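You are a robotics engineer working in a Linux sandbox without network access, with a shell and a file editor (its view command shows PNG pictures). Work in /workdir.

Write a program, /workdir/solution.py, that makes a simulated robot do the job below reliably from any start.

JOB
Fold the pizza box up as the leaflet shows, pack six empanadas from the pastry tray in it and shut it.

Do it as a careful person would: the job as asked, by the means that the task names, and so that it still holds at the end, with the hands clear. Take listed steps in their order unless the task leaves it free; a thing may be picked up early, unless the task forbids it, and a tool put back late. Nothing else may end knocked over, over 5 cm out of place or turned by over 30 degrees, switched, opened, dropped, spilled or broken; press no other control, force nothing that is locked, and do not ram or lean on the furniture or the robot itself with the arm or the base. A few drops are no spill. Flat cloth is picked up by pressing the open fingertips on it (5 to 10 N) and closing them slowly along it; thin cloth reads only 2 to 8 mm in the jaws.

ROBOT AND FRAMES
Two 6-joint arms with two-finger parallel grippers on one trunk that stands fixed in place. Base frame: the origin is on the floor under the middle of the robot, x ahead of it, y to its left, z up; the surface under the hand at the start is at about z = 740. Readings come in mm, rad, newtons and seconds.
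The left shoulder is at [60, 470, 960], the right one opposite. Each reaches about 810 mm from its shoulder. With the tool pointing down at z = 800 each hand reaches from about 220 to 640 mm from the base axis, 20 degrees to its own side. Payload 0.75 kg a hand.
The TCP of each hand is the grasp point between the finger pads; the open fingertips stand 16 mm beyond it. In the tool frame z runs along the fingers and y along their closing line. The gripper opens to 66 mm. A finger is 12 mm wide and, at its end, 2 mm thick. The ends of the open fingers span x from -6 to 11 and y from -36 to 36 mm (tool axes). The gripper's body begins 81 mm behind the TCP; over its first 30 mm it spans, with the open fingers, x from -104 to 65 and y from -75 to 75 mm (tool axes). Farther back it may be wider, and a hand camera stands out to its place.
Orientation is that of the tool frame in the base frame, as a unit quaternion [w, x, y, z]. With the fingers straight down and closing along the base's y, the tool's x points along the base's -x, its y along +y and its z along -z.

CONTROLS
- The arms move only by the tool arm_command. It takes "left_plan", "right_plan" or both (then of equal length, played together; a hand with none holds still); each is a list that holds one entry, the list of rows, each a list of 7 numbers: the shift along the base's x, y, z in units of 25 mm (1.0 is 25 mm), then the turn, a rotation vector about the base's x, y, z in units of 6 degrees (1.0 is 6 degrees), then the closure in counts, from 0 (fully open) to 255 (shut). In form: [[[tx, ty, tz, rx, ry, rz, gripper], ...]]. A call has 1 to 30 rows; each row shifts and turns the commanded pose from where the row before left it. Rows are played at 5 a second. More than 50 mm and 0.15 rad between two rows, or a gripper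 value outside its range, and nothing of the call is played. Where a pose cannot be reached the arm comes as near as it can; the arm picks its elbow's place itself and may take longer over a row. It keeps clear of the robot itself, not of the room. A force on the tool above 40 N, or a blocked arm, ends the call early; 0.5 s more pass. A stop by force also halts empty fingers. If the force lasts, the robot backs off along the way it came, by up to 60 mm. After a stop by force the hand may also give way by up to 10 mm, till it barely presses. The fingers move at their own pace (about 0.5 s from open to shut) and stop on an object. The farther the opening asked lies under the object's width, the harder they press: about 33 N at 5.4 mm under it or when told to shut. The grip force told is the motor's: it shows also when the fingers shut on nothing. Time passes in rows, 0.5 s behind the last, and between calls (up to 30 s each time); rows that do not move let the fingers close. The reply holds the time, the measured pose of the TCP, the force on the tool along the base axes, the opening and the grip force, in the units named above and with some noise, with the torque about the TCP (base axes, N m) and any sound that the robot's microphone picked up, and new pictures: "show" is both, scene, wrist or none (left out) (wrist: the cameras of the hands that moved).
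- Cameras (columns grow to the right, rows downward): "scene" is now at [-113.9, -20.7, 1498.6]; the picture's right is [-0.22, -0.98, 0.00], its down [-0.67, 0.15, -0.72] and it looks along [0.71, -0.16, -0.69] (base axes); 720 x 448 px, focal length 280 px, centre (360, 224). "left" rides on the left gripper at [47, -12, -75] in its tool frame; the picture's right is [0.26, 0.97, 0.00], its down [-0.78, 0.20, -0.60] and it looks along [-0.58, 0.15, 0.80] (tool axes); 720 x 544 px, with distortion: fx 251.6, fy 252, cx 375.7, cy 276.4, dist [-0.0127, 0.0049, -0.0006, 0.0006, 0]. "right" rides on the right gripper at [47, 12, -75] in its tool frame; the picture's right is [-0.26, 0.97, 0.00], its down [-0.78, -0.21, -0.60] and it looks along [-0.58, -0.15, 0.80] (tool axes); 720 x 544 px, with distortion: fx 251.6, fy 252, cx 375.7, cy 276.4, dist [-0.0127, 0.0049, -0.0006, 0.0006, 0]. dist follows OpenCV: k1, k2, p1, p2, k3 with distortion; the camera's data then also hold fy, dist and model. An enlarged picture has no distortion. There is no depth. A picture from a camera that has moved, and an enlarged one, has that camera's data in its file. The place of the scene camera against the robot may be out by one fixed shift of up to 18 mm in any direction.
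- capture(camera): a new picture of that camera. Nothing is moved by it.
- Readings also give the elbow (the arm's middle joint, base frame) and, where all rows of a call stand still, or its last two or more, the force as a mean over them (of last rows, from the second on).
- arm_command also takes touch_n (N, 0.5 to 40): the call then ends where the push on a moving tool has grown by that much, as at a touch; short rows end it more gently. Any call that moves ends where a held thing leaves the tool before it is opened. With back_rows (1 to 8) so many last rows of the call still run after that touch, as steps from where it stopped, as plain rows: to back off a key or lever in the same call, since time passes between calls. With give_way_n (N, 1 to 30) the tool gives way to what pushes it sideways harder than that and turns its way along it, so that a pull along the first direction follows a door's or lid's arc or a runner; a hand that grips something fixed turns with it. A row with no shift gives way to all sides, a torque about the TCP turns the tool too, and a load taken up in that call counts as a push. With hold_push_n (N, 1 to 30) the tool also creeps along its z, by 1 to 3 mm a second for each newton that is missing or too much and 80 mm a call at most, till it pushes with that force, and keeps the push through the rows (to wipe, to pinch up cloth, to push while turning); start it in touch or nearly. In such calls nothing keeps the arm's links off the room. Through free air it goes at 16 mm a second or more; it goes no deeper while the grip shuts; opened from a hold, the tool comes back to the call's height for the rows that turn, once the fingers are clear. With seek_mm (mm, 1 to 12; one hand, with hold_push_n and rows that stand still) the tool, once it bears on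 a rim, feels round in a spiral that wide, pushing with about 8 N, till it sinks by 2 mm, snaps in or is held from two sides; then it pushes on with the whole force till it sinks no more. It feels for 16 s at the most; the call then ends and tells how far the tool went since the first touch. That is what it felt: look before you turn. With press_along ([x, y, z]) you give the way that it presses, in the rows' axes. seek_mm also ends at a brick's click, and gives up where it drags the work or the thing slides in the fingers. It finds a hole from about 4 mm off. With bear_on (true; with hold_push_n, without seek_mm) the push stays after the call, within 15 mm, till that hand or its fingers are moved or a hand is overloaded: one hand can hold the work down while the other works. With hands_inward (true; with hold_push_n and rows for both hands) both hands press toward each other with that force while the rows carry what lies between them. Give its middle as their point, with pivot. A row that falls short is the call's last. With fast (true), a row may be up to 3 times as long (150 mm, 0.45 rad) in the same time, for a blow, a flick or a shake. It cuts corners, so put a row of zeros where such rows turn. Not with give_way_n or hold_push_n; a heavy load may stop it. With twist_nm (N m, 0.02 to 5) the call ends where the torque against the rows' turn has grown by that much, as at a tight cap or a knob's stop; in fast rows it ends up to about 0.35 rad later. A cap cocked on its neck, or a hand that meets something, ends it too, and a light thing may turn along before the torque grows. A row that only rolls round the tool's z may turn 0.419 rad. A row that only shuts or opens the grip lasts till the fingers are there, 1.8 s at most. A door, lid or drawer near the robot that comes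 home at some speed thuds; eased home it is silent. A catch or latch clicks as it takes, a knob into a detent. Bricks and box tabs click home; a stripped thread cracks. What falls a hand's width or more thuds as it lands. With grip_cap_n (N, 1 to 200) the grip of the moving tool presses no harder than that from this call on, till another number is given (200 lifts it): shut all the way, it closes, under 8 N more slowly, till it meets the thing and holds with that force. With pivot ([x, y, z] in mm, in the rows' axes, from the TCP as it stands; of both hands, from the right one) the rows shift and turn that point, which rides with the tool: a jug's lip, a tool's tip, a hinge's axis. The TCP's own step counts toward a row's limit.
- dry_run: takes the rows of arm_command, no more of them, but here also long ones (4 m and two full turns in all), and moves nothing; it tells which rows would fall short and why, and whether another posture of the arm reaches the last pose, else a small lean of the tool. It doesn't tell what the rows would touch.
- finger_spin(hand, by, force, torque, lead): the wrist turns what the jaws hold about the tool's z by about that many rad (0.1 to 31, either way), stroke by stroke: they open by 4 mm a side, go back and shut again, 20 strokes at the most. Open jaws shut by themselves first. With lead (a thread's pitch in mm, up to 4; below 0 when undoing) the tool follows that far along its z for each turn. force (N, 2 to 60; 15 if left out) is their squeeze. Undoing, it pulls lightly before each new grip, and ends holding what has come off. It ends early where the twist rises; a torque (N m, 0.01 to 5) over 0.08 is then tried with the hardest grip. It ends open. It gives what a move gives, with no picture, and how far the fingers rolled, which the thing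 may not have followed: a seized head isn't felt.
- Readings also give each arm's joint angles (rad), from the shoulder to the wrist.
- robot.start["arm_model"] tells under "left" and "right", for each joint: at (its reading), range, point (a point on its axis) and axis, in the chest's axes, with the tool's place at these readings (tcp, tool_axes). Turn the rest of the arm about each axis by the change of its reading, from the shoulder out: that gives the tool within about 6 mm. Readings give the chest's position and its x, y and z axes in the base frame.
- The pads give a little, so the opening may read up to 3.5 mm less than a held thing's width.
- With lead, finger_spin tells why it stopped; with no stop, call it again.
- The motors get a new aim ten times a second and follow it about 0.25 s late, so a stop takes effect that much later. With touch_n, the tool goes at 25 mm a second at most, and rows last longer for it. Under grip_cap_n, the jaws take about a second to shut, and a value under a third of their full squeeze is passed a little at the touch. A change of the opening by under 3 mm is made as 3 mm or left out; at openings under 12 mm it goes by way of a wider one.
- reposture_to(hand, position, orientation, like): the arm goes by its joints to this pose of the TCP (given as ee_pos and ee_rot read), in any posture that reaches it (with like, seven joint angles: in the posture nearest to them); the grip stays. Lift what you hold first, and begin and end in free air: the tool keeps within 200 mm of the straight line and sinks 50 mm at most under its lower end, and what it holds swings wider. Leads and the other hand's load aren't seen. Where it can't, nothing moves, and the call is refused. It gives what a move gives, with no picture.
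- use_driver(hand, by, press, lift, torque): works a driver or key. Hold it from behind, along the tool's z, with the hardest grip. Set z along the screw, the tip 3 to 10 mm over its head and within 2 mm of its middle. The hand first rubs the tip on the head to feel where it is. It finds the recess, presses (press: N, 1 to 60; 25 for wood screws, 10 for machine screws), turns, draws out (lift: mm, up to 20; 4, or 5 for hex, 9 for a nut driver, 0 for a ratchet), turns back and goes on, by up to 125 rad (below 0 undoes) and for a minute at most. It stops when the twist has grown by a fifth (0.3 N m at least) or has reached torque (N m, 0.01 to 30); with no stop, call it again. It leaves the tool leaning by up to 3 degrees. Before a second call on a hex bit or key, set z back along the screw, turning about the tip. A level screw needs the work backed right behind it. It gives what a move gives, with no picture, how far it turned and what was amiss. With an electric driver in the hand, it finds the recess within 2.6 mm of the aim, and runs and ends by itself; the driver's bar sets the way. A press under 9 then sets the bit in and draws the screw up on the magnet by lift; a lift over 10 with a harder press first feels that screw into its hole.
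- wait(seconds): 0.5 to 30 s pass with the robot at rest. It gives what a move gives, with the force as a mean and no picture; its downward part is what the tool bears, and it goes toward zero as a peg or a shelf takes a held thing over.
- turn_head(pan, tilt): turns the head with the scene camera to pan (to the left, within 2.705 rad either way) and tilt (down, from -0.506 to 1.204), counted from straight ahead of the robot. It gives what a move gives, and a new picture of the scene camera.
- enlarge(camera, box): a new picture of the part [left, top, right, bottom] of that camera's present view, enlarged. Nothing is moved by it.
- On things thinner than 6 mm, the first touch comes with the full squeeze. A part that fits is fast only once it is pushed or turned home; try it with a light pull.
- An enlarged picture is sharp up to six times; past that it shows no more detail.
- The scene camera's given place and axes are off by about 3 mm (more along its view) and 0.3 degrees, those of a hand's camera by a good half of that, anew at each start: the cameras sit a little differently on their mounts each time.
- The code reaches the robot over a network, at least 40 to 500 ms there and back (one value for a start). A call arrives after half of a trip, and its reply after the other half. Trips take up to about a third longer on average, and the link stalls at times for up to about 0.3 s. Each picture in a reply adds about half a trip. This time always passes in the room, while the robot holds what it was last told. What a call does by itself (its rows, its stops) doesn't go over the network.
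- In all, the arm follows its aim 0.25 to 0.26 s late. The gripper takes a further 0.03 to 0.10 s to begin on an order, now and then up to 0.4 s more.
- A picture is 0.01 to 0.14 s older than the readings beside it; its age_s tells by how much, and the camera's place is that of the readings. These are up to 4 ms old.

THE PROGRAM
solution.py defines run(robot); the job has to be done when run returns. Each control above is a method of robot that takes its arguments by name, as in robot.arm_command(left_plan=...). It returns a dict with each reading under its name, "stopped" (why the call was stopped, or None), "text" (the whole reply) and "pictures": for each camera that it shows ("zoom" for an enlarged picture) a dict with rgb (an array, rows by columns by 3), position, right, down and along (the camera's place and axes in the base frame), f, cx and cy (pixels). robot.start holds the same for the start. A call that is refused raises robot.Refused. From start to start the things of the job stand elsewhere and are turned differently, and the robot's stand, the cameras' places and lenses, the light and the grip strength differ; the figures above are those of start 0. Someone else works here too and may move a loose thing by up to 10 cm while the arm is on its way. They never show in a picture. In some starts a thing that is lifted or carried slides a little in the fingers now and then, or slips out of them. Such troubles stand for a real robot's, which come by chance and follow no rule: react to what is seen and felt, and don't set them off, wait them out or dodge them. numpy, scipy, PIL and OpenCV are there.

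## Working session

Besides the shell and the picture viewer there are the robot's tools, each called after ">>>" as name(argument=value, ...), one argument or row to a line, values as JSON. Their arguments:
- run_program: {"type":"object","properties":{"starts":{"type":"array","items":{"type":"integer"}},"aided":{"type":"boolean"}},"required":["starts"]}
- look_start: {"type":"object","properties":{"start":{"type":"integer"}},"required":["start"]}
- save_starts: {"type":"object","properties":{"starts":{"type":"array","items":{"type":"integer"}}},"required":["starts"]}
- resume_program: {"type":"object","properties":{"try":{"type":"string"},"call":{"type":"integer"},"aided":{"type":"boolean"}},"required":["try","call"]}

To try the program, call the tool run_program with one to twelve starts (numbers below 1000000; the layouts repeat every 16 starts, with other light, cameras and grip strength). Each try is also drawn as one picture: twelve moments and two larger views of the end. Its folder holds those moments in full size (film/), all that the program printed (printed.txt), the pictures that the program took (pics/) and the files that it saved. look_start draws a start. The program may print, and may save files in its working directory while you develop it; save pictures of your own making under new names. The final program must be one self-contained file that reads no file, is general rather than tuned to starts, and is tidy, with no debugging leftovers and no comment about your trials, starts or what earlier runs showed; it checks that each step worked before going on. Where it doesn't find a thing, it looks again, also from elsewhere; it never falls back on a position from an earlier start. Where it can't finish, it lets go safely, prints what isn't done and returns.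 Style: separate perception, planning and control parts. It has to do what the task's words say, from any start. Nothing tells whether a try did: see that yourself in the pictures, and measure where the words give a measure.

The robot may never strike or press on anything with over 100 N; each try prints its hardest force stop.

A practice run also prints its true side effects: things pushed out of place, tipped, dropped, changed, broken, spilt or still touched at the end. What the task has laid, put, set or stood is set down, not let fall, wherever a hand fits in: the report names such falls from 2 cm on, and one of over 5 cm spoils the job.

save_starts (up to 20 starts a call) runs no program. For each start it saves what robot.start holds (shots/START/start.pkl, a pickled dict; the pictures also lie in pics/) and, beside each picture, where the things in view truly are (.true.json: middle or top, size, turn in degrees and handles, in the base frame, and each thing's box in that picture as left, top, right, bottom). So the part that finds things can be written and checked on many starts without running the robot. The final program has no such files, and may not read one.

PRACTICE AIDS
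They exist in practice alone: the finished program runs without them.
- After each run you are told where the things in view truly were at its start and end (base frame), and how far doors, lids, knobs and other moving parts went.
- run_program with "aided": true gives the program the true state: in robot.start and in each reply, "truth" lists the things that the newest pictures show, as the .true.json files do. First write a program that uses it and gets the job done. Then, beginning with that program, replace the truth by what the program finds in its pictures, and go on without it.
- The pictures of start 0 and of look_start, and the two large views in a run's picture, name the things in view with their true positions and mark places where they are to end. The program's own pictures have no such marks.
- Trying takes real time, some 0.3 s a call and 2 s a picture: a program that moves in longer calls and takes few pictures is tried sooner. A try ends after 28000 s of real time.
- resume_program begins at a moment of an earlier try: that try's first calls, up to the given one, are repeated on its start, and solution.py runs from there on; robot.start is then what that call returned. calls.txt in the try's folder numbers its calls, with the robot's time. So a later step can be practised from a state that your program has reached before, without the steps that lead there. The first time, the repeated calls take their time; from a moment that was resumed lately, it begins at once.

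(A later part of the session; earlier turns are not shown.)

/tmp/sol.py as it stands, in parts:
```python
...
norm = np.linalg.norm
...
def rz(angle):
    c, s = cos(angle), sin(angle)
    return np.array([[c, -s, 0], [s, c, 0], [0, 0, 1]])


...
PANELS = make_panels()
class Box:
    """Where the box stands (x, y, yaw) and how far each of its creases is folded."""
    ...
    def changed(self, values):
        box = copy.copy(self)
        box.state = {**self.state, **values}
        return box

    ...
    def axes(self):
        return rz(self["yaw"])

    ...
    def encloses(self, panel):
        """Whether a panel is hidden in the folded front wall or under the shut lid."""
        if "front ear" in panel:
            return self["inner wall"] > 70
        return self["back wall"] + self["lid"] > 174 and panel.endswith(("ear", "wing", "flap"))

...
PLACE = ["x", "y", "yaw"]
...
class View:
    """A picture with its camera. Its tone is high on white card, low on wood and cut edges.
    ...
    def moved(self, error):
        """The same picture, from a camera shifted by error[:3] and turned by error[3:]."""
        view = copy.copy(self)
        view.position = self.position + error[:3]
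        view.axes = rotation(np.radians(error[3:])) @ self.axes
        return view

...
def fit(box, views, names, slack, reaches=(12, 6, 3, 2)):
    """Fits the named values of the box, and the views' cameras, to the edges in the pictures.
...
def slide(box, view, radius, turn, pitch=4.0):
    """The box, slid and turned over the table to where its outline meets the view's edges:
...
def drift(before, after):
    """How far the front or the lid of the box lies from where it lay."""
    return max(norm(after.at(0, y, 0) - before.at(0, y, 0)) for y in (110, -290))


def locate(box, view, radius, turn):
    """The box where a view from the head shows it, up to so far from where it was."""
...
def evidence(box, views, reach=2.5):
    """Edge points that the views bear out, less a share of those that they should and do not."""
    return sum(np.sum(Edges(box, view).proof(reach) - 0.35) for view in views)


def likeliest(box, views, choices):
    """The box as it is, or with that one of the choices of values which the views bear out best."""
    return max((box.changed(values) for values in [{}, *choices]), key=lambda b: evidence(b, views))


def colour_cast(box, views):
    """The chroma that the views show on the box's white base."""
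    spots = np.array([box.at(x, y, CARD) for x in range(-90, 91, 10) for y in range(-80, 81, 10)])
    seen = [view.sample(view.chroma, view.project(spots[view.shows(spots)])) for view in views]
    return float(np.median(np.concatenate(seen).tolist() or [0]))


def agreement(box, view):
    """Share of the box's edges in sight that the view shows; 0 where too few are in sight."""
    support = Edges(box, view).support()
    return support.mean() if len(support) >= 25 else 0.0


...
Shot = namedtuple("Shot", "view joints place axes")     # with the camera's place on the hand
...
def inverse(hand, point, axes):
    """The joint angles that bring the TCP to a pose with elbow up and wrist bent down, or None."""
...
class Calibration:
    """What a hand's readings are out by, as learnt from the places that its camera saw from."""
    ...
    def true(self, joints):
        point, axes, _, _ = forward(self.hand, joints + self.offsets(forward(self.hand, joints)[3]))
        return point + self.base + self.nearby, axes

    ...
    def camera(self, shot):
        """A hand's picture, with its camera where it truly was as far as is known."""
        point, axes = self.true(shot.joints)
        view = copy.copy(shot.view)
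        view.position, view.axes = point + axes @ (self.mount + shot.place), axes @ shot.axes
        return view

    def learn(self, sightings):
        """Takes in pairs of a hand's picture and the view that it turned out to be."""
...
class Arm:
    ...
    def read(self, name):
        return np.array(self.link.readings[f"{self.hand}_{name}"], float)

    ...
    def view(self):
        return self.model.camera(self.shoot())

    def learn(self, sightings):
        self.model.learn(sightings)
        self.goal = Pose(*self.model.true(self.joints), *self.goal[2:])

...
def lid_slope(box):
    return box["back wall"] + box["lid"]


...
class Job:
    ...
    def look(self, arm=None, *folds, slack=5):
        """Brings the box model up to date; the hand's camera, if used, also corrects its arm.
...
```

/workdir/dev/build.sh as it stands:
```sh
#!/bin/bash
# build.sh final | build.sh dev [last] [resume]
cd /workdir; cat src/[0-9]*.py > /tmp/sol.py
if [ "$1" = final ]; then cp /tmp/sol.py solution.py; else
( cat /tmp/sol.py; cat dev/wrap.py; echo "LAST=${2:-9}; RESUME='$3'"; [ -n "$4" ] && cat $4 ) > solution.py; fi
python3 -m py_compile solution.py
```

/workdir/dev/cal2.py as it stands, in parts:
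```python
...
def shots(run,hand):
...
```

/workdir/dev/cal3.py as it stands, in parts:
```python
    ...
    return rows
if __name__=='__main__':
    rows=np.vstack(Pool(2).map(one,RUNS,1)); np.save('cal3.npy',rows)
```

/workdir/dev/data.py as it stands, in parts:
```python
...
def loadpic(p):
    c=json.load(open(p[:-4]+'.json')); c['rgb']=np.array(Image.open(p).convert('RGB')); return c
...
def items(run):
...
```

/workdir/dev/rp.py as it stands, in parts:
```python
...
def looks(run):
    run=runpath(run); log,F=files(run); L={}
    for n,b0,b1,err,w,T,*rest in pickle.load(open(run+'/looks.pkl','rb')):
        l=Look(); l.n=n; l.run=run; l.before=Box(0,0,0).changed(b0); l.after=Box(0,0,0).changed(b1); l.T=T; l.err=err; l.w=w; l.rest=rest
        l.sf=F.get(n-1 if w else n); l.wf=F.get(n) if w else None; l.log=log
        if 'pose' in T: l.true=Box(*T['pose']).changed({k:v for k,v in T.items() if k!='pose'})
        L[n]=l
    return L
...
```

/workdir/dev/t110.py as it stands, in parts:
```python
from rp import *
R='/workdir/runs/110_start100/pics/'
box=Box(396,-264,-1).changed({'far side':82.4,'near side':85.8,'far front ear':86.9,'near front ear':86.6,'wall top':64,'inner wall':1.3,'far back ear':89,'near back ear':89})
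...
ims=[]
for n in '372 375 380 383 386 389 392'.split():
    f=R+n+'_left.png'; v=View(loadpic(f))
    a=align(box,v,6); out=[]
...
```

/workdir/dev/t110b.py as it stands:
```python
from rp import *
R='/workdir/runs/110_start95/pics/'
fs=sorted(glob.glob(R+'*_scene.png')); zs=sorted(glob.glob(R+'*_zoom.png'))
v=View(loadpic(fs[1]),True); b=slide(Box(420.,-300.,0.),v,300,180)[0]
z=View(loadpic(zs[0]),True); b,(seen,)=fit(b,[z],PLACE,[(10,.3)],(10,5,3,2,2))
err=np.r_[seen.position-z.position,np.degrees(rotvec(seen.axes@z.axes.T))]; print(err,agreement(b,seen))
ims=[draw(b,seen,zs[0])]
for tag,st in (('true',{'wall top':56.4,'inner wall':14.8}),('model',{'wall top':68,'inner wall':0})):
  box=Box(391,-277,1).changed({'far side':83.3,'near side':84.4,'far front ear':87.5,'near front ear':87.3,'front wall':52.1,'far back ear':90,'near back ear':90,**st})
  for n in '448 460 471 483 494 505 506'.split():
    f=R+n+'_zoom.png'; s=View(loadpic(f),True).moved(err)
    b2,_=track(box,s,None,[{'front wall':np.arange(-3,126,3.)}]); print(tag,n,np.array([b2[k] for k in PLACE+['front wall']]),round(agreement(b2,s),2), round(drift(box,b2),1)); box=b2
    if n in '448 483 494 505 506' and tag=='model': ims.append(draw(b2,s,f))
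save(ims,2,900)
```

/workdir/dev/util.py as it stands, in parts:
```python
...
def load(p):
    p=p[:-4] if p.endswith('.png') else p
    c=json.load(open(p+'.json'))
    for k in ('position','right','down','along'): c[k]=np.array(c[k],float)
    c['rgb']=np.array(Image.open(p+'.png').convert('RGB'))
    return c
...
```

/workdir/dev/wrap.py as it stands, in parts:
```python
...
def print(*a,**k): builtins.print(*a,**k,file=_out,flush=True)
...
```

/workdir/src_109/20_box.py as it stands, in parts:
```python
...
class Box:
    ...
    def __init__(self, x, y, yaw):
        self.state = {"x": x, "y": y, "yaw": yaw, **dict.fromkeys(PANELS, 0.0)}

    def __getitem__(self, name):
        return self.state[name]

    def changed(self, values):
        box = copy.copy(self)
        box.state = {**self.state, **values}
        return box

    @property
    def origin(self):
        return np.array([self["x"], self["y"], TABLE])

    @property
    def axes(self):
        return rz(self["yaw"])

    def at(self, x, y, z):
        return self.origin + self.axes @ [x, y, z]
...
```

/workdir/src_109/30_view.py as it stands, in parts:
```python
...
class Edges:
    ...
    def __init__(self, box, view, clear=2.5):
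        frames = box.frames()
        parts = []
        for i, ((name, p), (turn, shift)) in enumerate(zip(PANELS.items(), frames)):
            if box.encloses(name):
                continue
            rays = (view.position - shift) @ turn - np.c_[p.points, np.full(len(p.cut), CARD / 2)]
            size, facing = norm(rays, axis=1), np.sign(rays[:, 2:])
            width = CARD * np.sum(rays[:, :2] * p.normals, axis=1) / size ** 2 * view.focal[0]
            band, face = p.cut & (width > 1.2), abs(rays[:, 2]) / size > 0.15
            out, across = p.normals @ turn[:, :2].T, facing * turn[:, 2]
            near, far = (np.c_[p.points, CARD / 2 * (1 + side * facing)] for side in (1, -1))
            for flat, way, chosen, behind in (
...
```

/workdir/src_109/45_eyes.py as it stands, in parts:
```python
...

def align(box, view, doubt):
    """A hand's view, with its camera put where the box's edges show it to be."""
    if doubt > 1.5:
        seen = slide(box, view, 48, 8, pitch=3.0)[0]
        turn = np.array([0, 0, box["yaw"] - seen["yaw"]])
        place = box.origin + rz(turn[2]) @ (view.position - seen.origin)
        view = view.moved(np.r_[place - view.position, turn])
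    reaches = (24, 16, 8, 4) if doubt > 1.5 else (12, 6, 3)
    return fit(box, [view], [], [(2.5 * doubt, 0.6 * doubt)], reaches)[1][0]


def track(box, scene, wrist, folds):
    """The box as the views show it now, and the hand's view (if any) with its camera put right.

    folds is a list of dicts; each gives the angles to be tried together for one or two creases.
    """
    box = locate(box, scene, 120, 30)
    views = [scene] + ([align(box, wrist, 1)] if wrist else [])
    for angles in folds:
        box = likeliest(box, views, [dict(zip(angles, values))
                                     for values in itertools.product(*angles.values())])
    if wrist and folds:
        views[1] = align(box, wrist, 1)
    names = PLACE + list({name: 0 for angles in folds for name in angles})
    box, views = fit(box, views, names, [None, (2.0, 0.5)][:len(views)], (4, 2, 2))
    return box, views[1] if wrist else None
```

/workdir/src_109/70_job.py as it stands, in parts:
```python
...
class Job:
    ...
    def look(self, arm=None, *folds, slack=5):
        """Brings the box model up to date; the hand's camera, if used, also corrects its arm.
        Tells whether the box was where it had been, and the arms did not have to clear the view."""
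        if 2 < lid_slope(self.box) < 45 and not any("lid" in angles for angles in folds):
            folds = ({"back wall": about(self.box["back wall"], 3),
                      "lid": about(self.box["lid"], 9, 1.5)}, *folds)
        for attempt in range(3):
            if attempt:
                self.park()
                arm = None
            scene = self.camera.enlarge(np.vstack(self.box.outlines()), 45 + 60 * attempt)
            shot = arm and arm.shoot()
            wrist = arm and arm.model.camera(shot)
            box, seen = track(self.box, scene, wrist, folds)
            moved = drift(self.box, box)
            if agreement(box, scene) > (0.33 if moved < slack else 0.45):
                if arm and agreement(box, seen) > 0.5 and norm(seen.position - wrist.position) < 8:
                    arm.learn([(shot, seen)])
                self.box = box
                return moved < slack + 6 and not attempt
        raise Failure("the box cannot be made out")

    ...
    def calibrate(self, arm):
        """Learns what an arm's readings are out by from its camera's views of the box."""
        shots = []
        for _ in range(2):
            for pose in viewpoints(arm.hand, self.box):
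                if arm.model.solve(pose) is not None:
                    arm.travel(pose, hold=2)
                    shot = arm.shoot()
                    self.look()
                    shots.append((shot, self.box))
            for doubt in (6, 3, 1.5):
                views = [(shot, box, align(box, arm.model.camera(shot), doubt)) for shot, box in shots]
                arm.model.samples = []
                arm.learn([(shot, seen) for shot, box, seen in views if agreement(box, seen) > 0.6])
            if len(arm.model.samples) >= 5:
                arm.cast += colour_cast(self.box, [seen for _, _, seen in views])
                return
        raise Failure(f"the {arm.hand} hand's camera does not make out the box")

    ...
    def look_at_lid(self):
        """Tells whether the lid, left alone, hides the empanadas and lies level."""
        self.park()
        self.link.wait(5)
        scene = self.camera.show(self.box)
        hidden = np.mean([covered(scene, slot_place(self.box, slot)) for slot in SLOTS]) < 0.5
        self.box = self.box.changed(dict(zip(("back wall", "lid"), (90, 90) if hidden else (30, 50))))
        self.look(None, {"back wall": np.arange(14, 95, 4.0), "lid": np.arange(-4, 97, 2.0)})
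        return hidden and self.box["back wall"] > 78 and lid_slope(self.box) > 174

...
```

```bash
cd /workdir && python3 - <<'E'
import sys; sys.path.insert(0,'dev'); from ed import *
s=open('src/45_eyes.py').read()
a=s.index('def align(')
s=s[:a]+'''def align(box, view, doubt):
    """A hand's view, with its camera put where the box's edges show it to be."""
    def fitted(start, reaches):
        return fit(box, [start], [], [(2.5 * doubt, 0.6 * doubt)], reaches)[1][0]

    if doubt <= 1.5:
        return fitted(view, (12, 6, 3))
    seen = slide(box, view, 48, 8, pitch=3.0)[0]
    turn = np.array([0, 0, box["yaw"] - seen["yaw"]])
    place = box.origin + rz(turn[2]) @ (view.position - seen.origin)
    starts = view, view.moved(np.r_[place - view.position, turn])
    return max((fitted(start, (24, 16, 8, 4)) for start in starts), key=partial(agreement, box))


def clear_sightings(shots, camera, doubt):
    """Pairs of a hand's picture and its true view: all that show the box well, or the best five."""
    views = [align(box, camera(shot), doubt) for shot, box in shots]
    scores = [agreement(box, view) for (_, box), view in zip(shots, views)]
    least = np.clip(min(sorted(scores)[-5:], default=0), 0.45, 0.6)
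    return [(shot, view) for (shot, _), view, score in zip(shots, views, scores) if score >= least]


def measure(box, scene, wrist, folds):
    """The box with its folds as the views show them, and the hand's view (if any) put right.

    folds is a list of dicts; each gives the angles to be tried together for one or two creases.
    """
    views = [scene] + ([align(box, wrist, 1)] if wrist else [])
    for angles in folds:
        box = likeliest(box, views, [dict(zip(angles, values))
                                     for values in itertools.product(*angles.values())])
    if wrist and folds:
        views[1] = align(box, wrist, 1)
    names = PLACE + list({name: 0 for angles in folds for name in angles})
    box, views = fit(box, views, names, [None, (2.0, 0.5)][:len(views)], (4, 2, 2))
    return box, views[1] if wrist else None


def track(box, scene, wrist, folds):
    """Finds the box and measures it. As a panel that has moved may pull the outline aside,
    it is also sought by those panels alone whose angles are not in question."""
    moving = {name for angles in folds for name in angles}
    for name, panel in PANELS.items():
        if panel.parent in moving:
            moving.add(name)
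    places = [locate(box, scene, 120, 30)]
    if moving:
        other = locate(box.without(moving), scene, 120, 30).without(())
        places += [other] if drift(places[0], other) > 2.5 else []
    return max((measure(place, scene, wrist, folds) for place in places),
               key=lambda found: evidence(found[0], [scene]))


'''
open('src/45_eyes.py','w').write(s)
sub('b','''        self.state = {"x": x, "y": y, "yaw": yaw, **dict.fromkeys(PANELS, 0.0)}
''','''        self.state = {"x": x, "y": y, "yaw": yaw, **dict.fromkeys(PANELS, 0.0)}
        self.ignored = ()
''')
sub('b','''    @property
    def origin(self):''','''    def without(self, panels):
        """The same box, of which these panels are not to be looked for."""
        box = copy.copy(self)
        box.ignored = panels
        return box

    @property
    def origin(self):''')
sub('v','''            if box.encloses(name):''','''            if box.encloses(name) or name in box.ignored:''')
sub('j','''                views = [(shot, box, align(box, arm.model.camera(shot), doubt)) for shot, box in shots]
                arm.model.samples = []
                arm.learn([(shot, seen) for shot, box, seen in views if agreement(box, seen) > 0.6])
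            if len(arm.model.samples) >= 5:
                arm.cast += colour_cast(self.box, [seen for _, _, seen in views])
''','''                sightings = clear_sightings(shots, arm.model.camera, doubt)
                arm.model.samples = []
                arm.learn(sightings)
            if len(sightings) >= 5:
                arm.cast += colour_cast(self.box, [seen for _, seen in sightings])
''')
E
cd dev && python3 t110b.py | tail -7 && cat > tr2.py <<'E'
from rp import *
from multiprocessing import Pool
cv2.setNumThreads(1)
def one(r):
    L=looks(r); out=[]; n=0
    off=np.median([[l.after[k]-l.true[k] for k in PLACE] for l in L.values() if hasattr(l,'true') and l.n>40],axis=0)
    for l in L.values():
        folds=l.rest[0]
        if not folds or not l.sf or (l.w and not l.wf): continue
        n+=1; s,w=views(l); moving={name for a in folds for name in a}; names=list(moving)
        for name,p in PANELS.items():
            if p.parent in moving: moving.add(name)
        o=locate(l.before.without(moving),s,120,30).without(())
        if drift(o,l.after)<2: continue
        a=locate(l.before,s,120,30)
        if drift(a,o)<2.5: continue
        A,B=(measure(p,s,w,folds)[0] for p in (a,o)); ea,eb=evidence(A,[s]),evidence(B,[s])
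        t=l.true.changed({k:l.true[k]+d for k,d in zip(PLACE,off)})
        f=lambda b:(drift(b,t),max(abs(b[k]-t[k]) for k in names),agreement(b,s))
        out.append((r[-11:],l.n,names,f(A),f(B),ea,eb))
    pickle.dump((n,out),open(f'/tmp/tr2_{r[-11:]}.pkl','wb'))
if __name__=='__main__':
    Pool(2).map(one,sorted(glob.glob('/workdir/runs/10[69]_*')),1)
E
rm -f /tmp/tr2_*; time OMP_NUM_THREADS=1 OPENBLAS_NUM_THREADS=1 timeout 540 python3 tr2.py; cat > tr3.py <<'E'
import glob,pickle,numpy as np
N=0;O=[]
for f in sorted(glob.glob('/tmp/tr2_*')): n,o=pickle.load(open(f,'rb')); N+=n; O+=o
print(len(glob.glob('/tmp/tr2_*')),N,len(O),sum(o[6]>o[5] for o in O))
for r,n,names,A,B,ea,eb in O:
    if (eb>ea and (abs(A[0]-B[0])>1.5 or abs(A[1]-B[1])>3)) or (eb<=ea and A[0]>B[0]+2.5): print(r,n,names,np.round(A,2),np.round(B,2),round(ea),round(eb),'B' if eb>ea else 'A')
E
python3 tr3.py
```

```text
model 448 [ 392.5 -249.3    0.3   -4.3] 0.72 27.8
model 460 [ 393.2 -254.7   -0.1    3.9] 0.72 5.5
model 471 [ 391.9 -257.4    0.    14.8] 0.73 3.0
model 483 [ 391.1 -263.     0.4   33.7] 0.59 5.9
model 494 [ 389.1 -266.1    0.7   53.4] 0.72 4.0
model 505 [ 389.  -266.1    0.6   53.3] 0.73 0.7
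model 506 [ 389.1 -266.     0.7   52.8] 0.64 0.8
19 1391 61 33
106_start64 1278 ['back wall', 'lid'] [0.98 1.88 0.56] [4.   6.69 0.59] 124 130 B
106_start65 1143 ['back wall', 'flap', 'lid'] [0.59 3.55 0.46] [4.39 6.12 0.46] 77 85 B
106_start65 1174 ['back wall', 'lid'] [1.01 2.16 0.53] [4.26 6.59 0.58] 100 111 B
106_start67 514 ['near side', 'far side', 'front wall', 'inner wall', 'wall top'] [ 1.52 14.01  0.7 ] [ 1.43 18.03  0.72] 250 277 B
106_start69 1035 ['back wall', 'lid'] [11.04  4.87  0.48] [3.87 6.56 0.55] 103 127 B
106_start71 461 ['near side', 'far side', 'front wall', 'inner wall', 'wall top'] [651.41  85.7    0.  ] [4.6188e+02 8.5000e+00 2.0000e-02] -162 -141 B
106_start71 462 ['near side', 'far side', 'front wall', 'inner wall', 'wall top'] [4.5516e+02 1.6500e+01 2.0000e-02] [4.6154e+02 8.5000e+00 3.0000e-02] -140 -130 B
106_start73 1157 ['back wall', 'lid'] [6.51 6.52 0.5 ] [4.1  6.36 0.58] 110 142 B
109_start76 1234 ['back wall', 'lid'] [1.67 3.83 0.56] [4.32 6.89 0.55] 109 118 B
109_start77 1080 ['back wall', 'lid'] [1.26 2.53 0.5 ] [4.33 6.87 0.52] 108 108 B
109_start80 1183 ['back wall', 'lid'] [1.22 2.86 0.53] [3.6  5.96 0.55] 118 119 B
109_start82 433 ['near side', 'far side', 'front wall', 'inner wall', 'wall top'] [ 0.65 10.53  0.65] [0.47 7.17 0.65] 180 187 B
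109_start82 640 ['back wall', 'lid'] [ 4.2  19.46  0.63] [ 1.42 14.05  0.64] 171 187 B
109_start82 645 ['back wall', 'lid'] [ 4.56 20.05  0.59] [ 1.68 19.24  0.7 ] 168 188 B
109_start83 897 ['back wall', 'lid'] [4.69 3.67 0.6 ] [1.96 2.45 0.59] 234 211 A
109_start83 1254 ['back wall', 'lid'] [1.45 2.56 0.55] [4.09 6.4  0.59] 125 155 B
real	9m0.016s
user	0m0.304s
sys	0m0.051s
```

```bash
cd /workdir && python3 - <<'E'
import sys; sys.path.insert(0,'dev'); from ed import *
s=open('src/45_eyes.py').read()
a=s.index('def track(')
s=s[:a]+'''def track(box, scene, wrist, folds):
    """Finds the box and measures it. A panel that has moved may pull the outline aside; so where
    the fit is poor, the box is also sought by those panels alone whose angles are not in question."""
    found = measure(locate(box, scene, 120, 30), scene, wrist, folds)
    if not folds or agreement(found[0], scene) > 0.65:
        return found
    moving = {name for angles in folds for name in angles}
    for name, panel in PANELS.items():
        if panel.parent in moving:
            moving.add(name)
    other = measure(locate(box.without(moving), scene, 120, 30).without(()), scene, wrist, folds)
    return other if evidence(other[0], [scene]) > evidence(found[0], [scene]) + 18 else found


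'''
open('src/45_eyes.py','w').write(s)
E
cd dev && python3 t110b.py | tail -4; python3 - <<'E'
from rp import *
for r in sorted(glob.glob('/workdir/runs/10[69]_*')):
    if not glob.glob(r+'/ck8.pkl'): continue
    L=looks(r); l=L[max(L)]; s,w=views(l); b,_=track(l.before,s,w,l.rest[0])
    print(r[-11:],[(round(x['back wall']),round(x['lid']),round(lid_slope(x))) for x in (l.true,l.after,b)],round(agreement(b,s),2),round(drift(l.before,b),1))
E
```

```text
model 483 [ 391.1 -263.     0.4   33.7] 0.59 5.9
model 494 [ 389.1 -266.1    0.7   53.4] 0.72 4.0
model 505 [ 389.  -266.1    0.6   53.3] 0.73 0.7
model 506 [ 389.1 -266.     0.7   52.8] 0.64 0.8
106_start64 [(88, 94, 182), (87, 92, 179), (87, 92, 179)] 0.56 7.2
106_start65 [(88, 94, 182), (87, 92, 179), (87, 92, 179)] 0.53 8.4
106_start66 [(88, 94, 182), (87, 92, 179), (87, 92, 179)] 0.51 9.2
106_start67 [(88, 94, 182), (87, 94, 181), (87, 94, 181)] 0.48 9.6
106_start68 [(88, 94, 182), (88, 92, 179), (88, 92, 179)] 0.52 7.8
106_start69 [(88, 94, 182), (90, 89, 179), (81, 98, 179)] 0.55 2.1
106_start72 [(88, 94, 182), (88, 91, 179), (88, 91, 179)] 0.5 8.7
106_start73 [(88, 94, 182), (91, 88, 179), (81, 97, 179)] 0.58 6.0
106_start74 [(88, 94, 182), (87, 92, 179), (87, 92, 179)] 0.55 9.1
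106_start75 [(88, 94, 182), (88, 91, 179), (88, 91, 179)] 0.54 6.1
109_start76 [(88, 93, 181), (88, 89, 177), (88, 89, 177)] 0.56 8.8
109_start77 [(88, 94, 182), (87, 92, 179), (87, 92, 179)] 0.5 8.9
109_start78 [(88, 94, 182), (87, 91, 179), (87, 91, 179)] 0.52 9.5
109_start79 [(88, 94, 182), (88, 91, 179), (85, 93, 179)] 0.53 8.0
109_start80 [(88, 94, 182), (85, 94, 179), (85, 94, 179)] 0.53 8.0
109_start82 [(88, 94, 182), (88, 92, 179), (88, 92, 179)] 0.51 8.5
109_start83 [(88, 94, 182), (88, 91, 179), (81, 98, 179)] 0.59 8.7
109_start84 [(88, 94, 182), (87, 92, 179), (87, 92, 179)] 0.51 7.3
109_start85 [(88, 94, 182), (88, 91, 179), (88, 91, 179)] 0.53 8.6
109_start86 [(88, 94, 182), (90, 89, 179), (90, 89, 179)] 0.5 11.2
109_start87 [(88, 94, 182), (88, 91, 179), (88, 91, 179)] 0.54 6.5
109_start88 [(88, 94, 182), (90, 92, 182), (81, 95, 176)] 0.53 6.1
```

```bash
cd /workdir && python3 - <<'E'
import sys; sys.path.insert(0,'dev'); from ed import *
sub('e','''    return other if evidence(other[0], [scene]) > evidence(found[0], [scene]) + 18 else found
''','''    return other if evidence(other[0], [scene]) > 1.5 * abs(evidence(found[0], [scene])) else found
''')
sub('e','agreement(found[0], scene) > 0.65','agreement(found[0], scene) > 0.6')
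sub('j','''(0.33 if moved < slack else 0.45):''','''(0.33 if moved < slack else 0.45 - 0.03 * attempt):''')
sub('j','''        self.look(None, {"back wall": np.arange(14, 95, 4.0), "lid": np.arange(-4, 97, 2.0)})
''','''        self.look(None, {"back wall": np.arange(14, 95, 4.0), "lid": np.arange(-4, 97, 2.0)}, slack=20)
''')
E
cd dev && python3 t110b.py | tail -4; cat > t110c.py <<'E'
from rp import *
R='/workdir/runs/110_start100/pics/'
box=Box(396,-264,-1).changed({'far side':83.4,'near side':85.8,'far front ear':88.5,'near front ear':88,'wall top':66,'far back ear':89,'near back ear':89})
from cal2 import shots
s0=shots('109_start84','left')[0][0][0]
for grp in ('372 375 380 383 386 389 392','395 398 403 406 409 412 415'):
    S=[]
    for n in grp.split():
        v=View(loadpic(R+n+'_left.png')); ax=v.axes@s0.axes.T; U,_,Vt=np.linalg.svd(ax); ax=U@Vt
        S.append((Shot(v,inverse('left',v.position-ax@s0.place,ax),s0.place,s0.axes),box))
    m=Calibration('left')
    for d in (6,3,1.5):
        X=clear_sightings(S,m.camera,d); m.samples=[]; m.learn(X); print(d,len(X),[(round(float(agreement(box,v)),2),round(float(norm(m.camera(s).position-v.position)),1)) for s,v in X])
E
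python3 t110c.py; cd ..; for r in runs/10[069]_*; do grep -m1 -o 'look#.* s[01]\...' $r/out.txt | grep -o 's[01]\...$'; done | sort | tr '\n' ' '
```

```text
model 483 [ 391.1 -263.     0.4   33.7] 0.59 5.9
model 494 [ 389.1 -266.1    0.7   53.4] 0.72 4.0
model 505 [ 389.  -266.1    0.6   53.3] 0.73 0.7
model 506 [ 389.1 -266.     0.7   52.8] 0.64 0.8
6 5 [(0.49, 0.8), (0.75, 1.2), (0.57, 1.1), (0.54, 1.4), (0.68, 1.6)]
3 5 [(0.74, 1.4), (0.57, 1.2), (0.56, 1.2), (0.46, 0.3), (0.66, 1.3)]
1.5 5 [(0.48, 0.8), (0.72, 1.3), (0.59, 1.0), (0.56, 1.3), (0.66, 1.6)]
6 5 [(0.48, 0.3), (0.75, 1.2), (0.59, 1.1), (0.58, 0.9), (0.62, 1.0)]
3 5 [(0.73, 1.4), (0.59, 1.2), (0.6, 1.2), (0.49, 0.1), (0.65, 1.2)]
1.5 5 [(0.75, 1.3), (0.59, 1.1), (0.58, 1.0), (0.46, 0.1), (0.66, 1.1)]
s0.78 s0.81 s0.81 s0.81 s0.81 s0.82 s0.82 s0.82 s0.83 s0.83 s0.83 s0.84 s0.84 s0.84 s0.85 s0.85 s0.85 s0.85 s0.86 s0.86 s0.86 s0.86 s0.86 s0.86 s0.86 s0.86 s0.86 s0.87 s0.87 s0.88 s0.88 s0.89 s0.89 s0.89 s0.90 s0.91 
```

```bash
cd /workdir && bash dev/build.sh final && awk 'length>105{print FILENAME": "FNR": "length}' solution.py; cp -r src src_111; md5sum solution.py
```

```text
d99fbff5cb2c59aab53a6b543e17b74a  solution.py
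```

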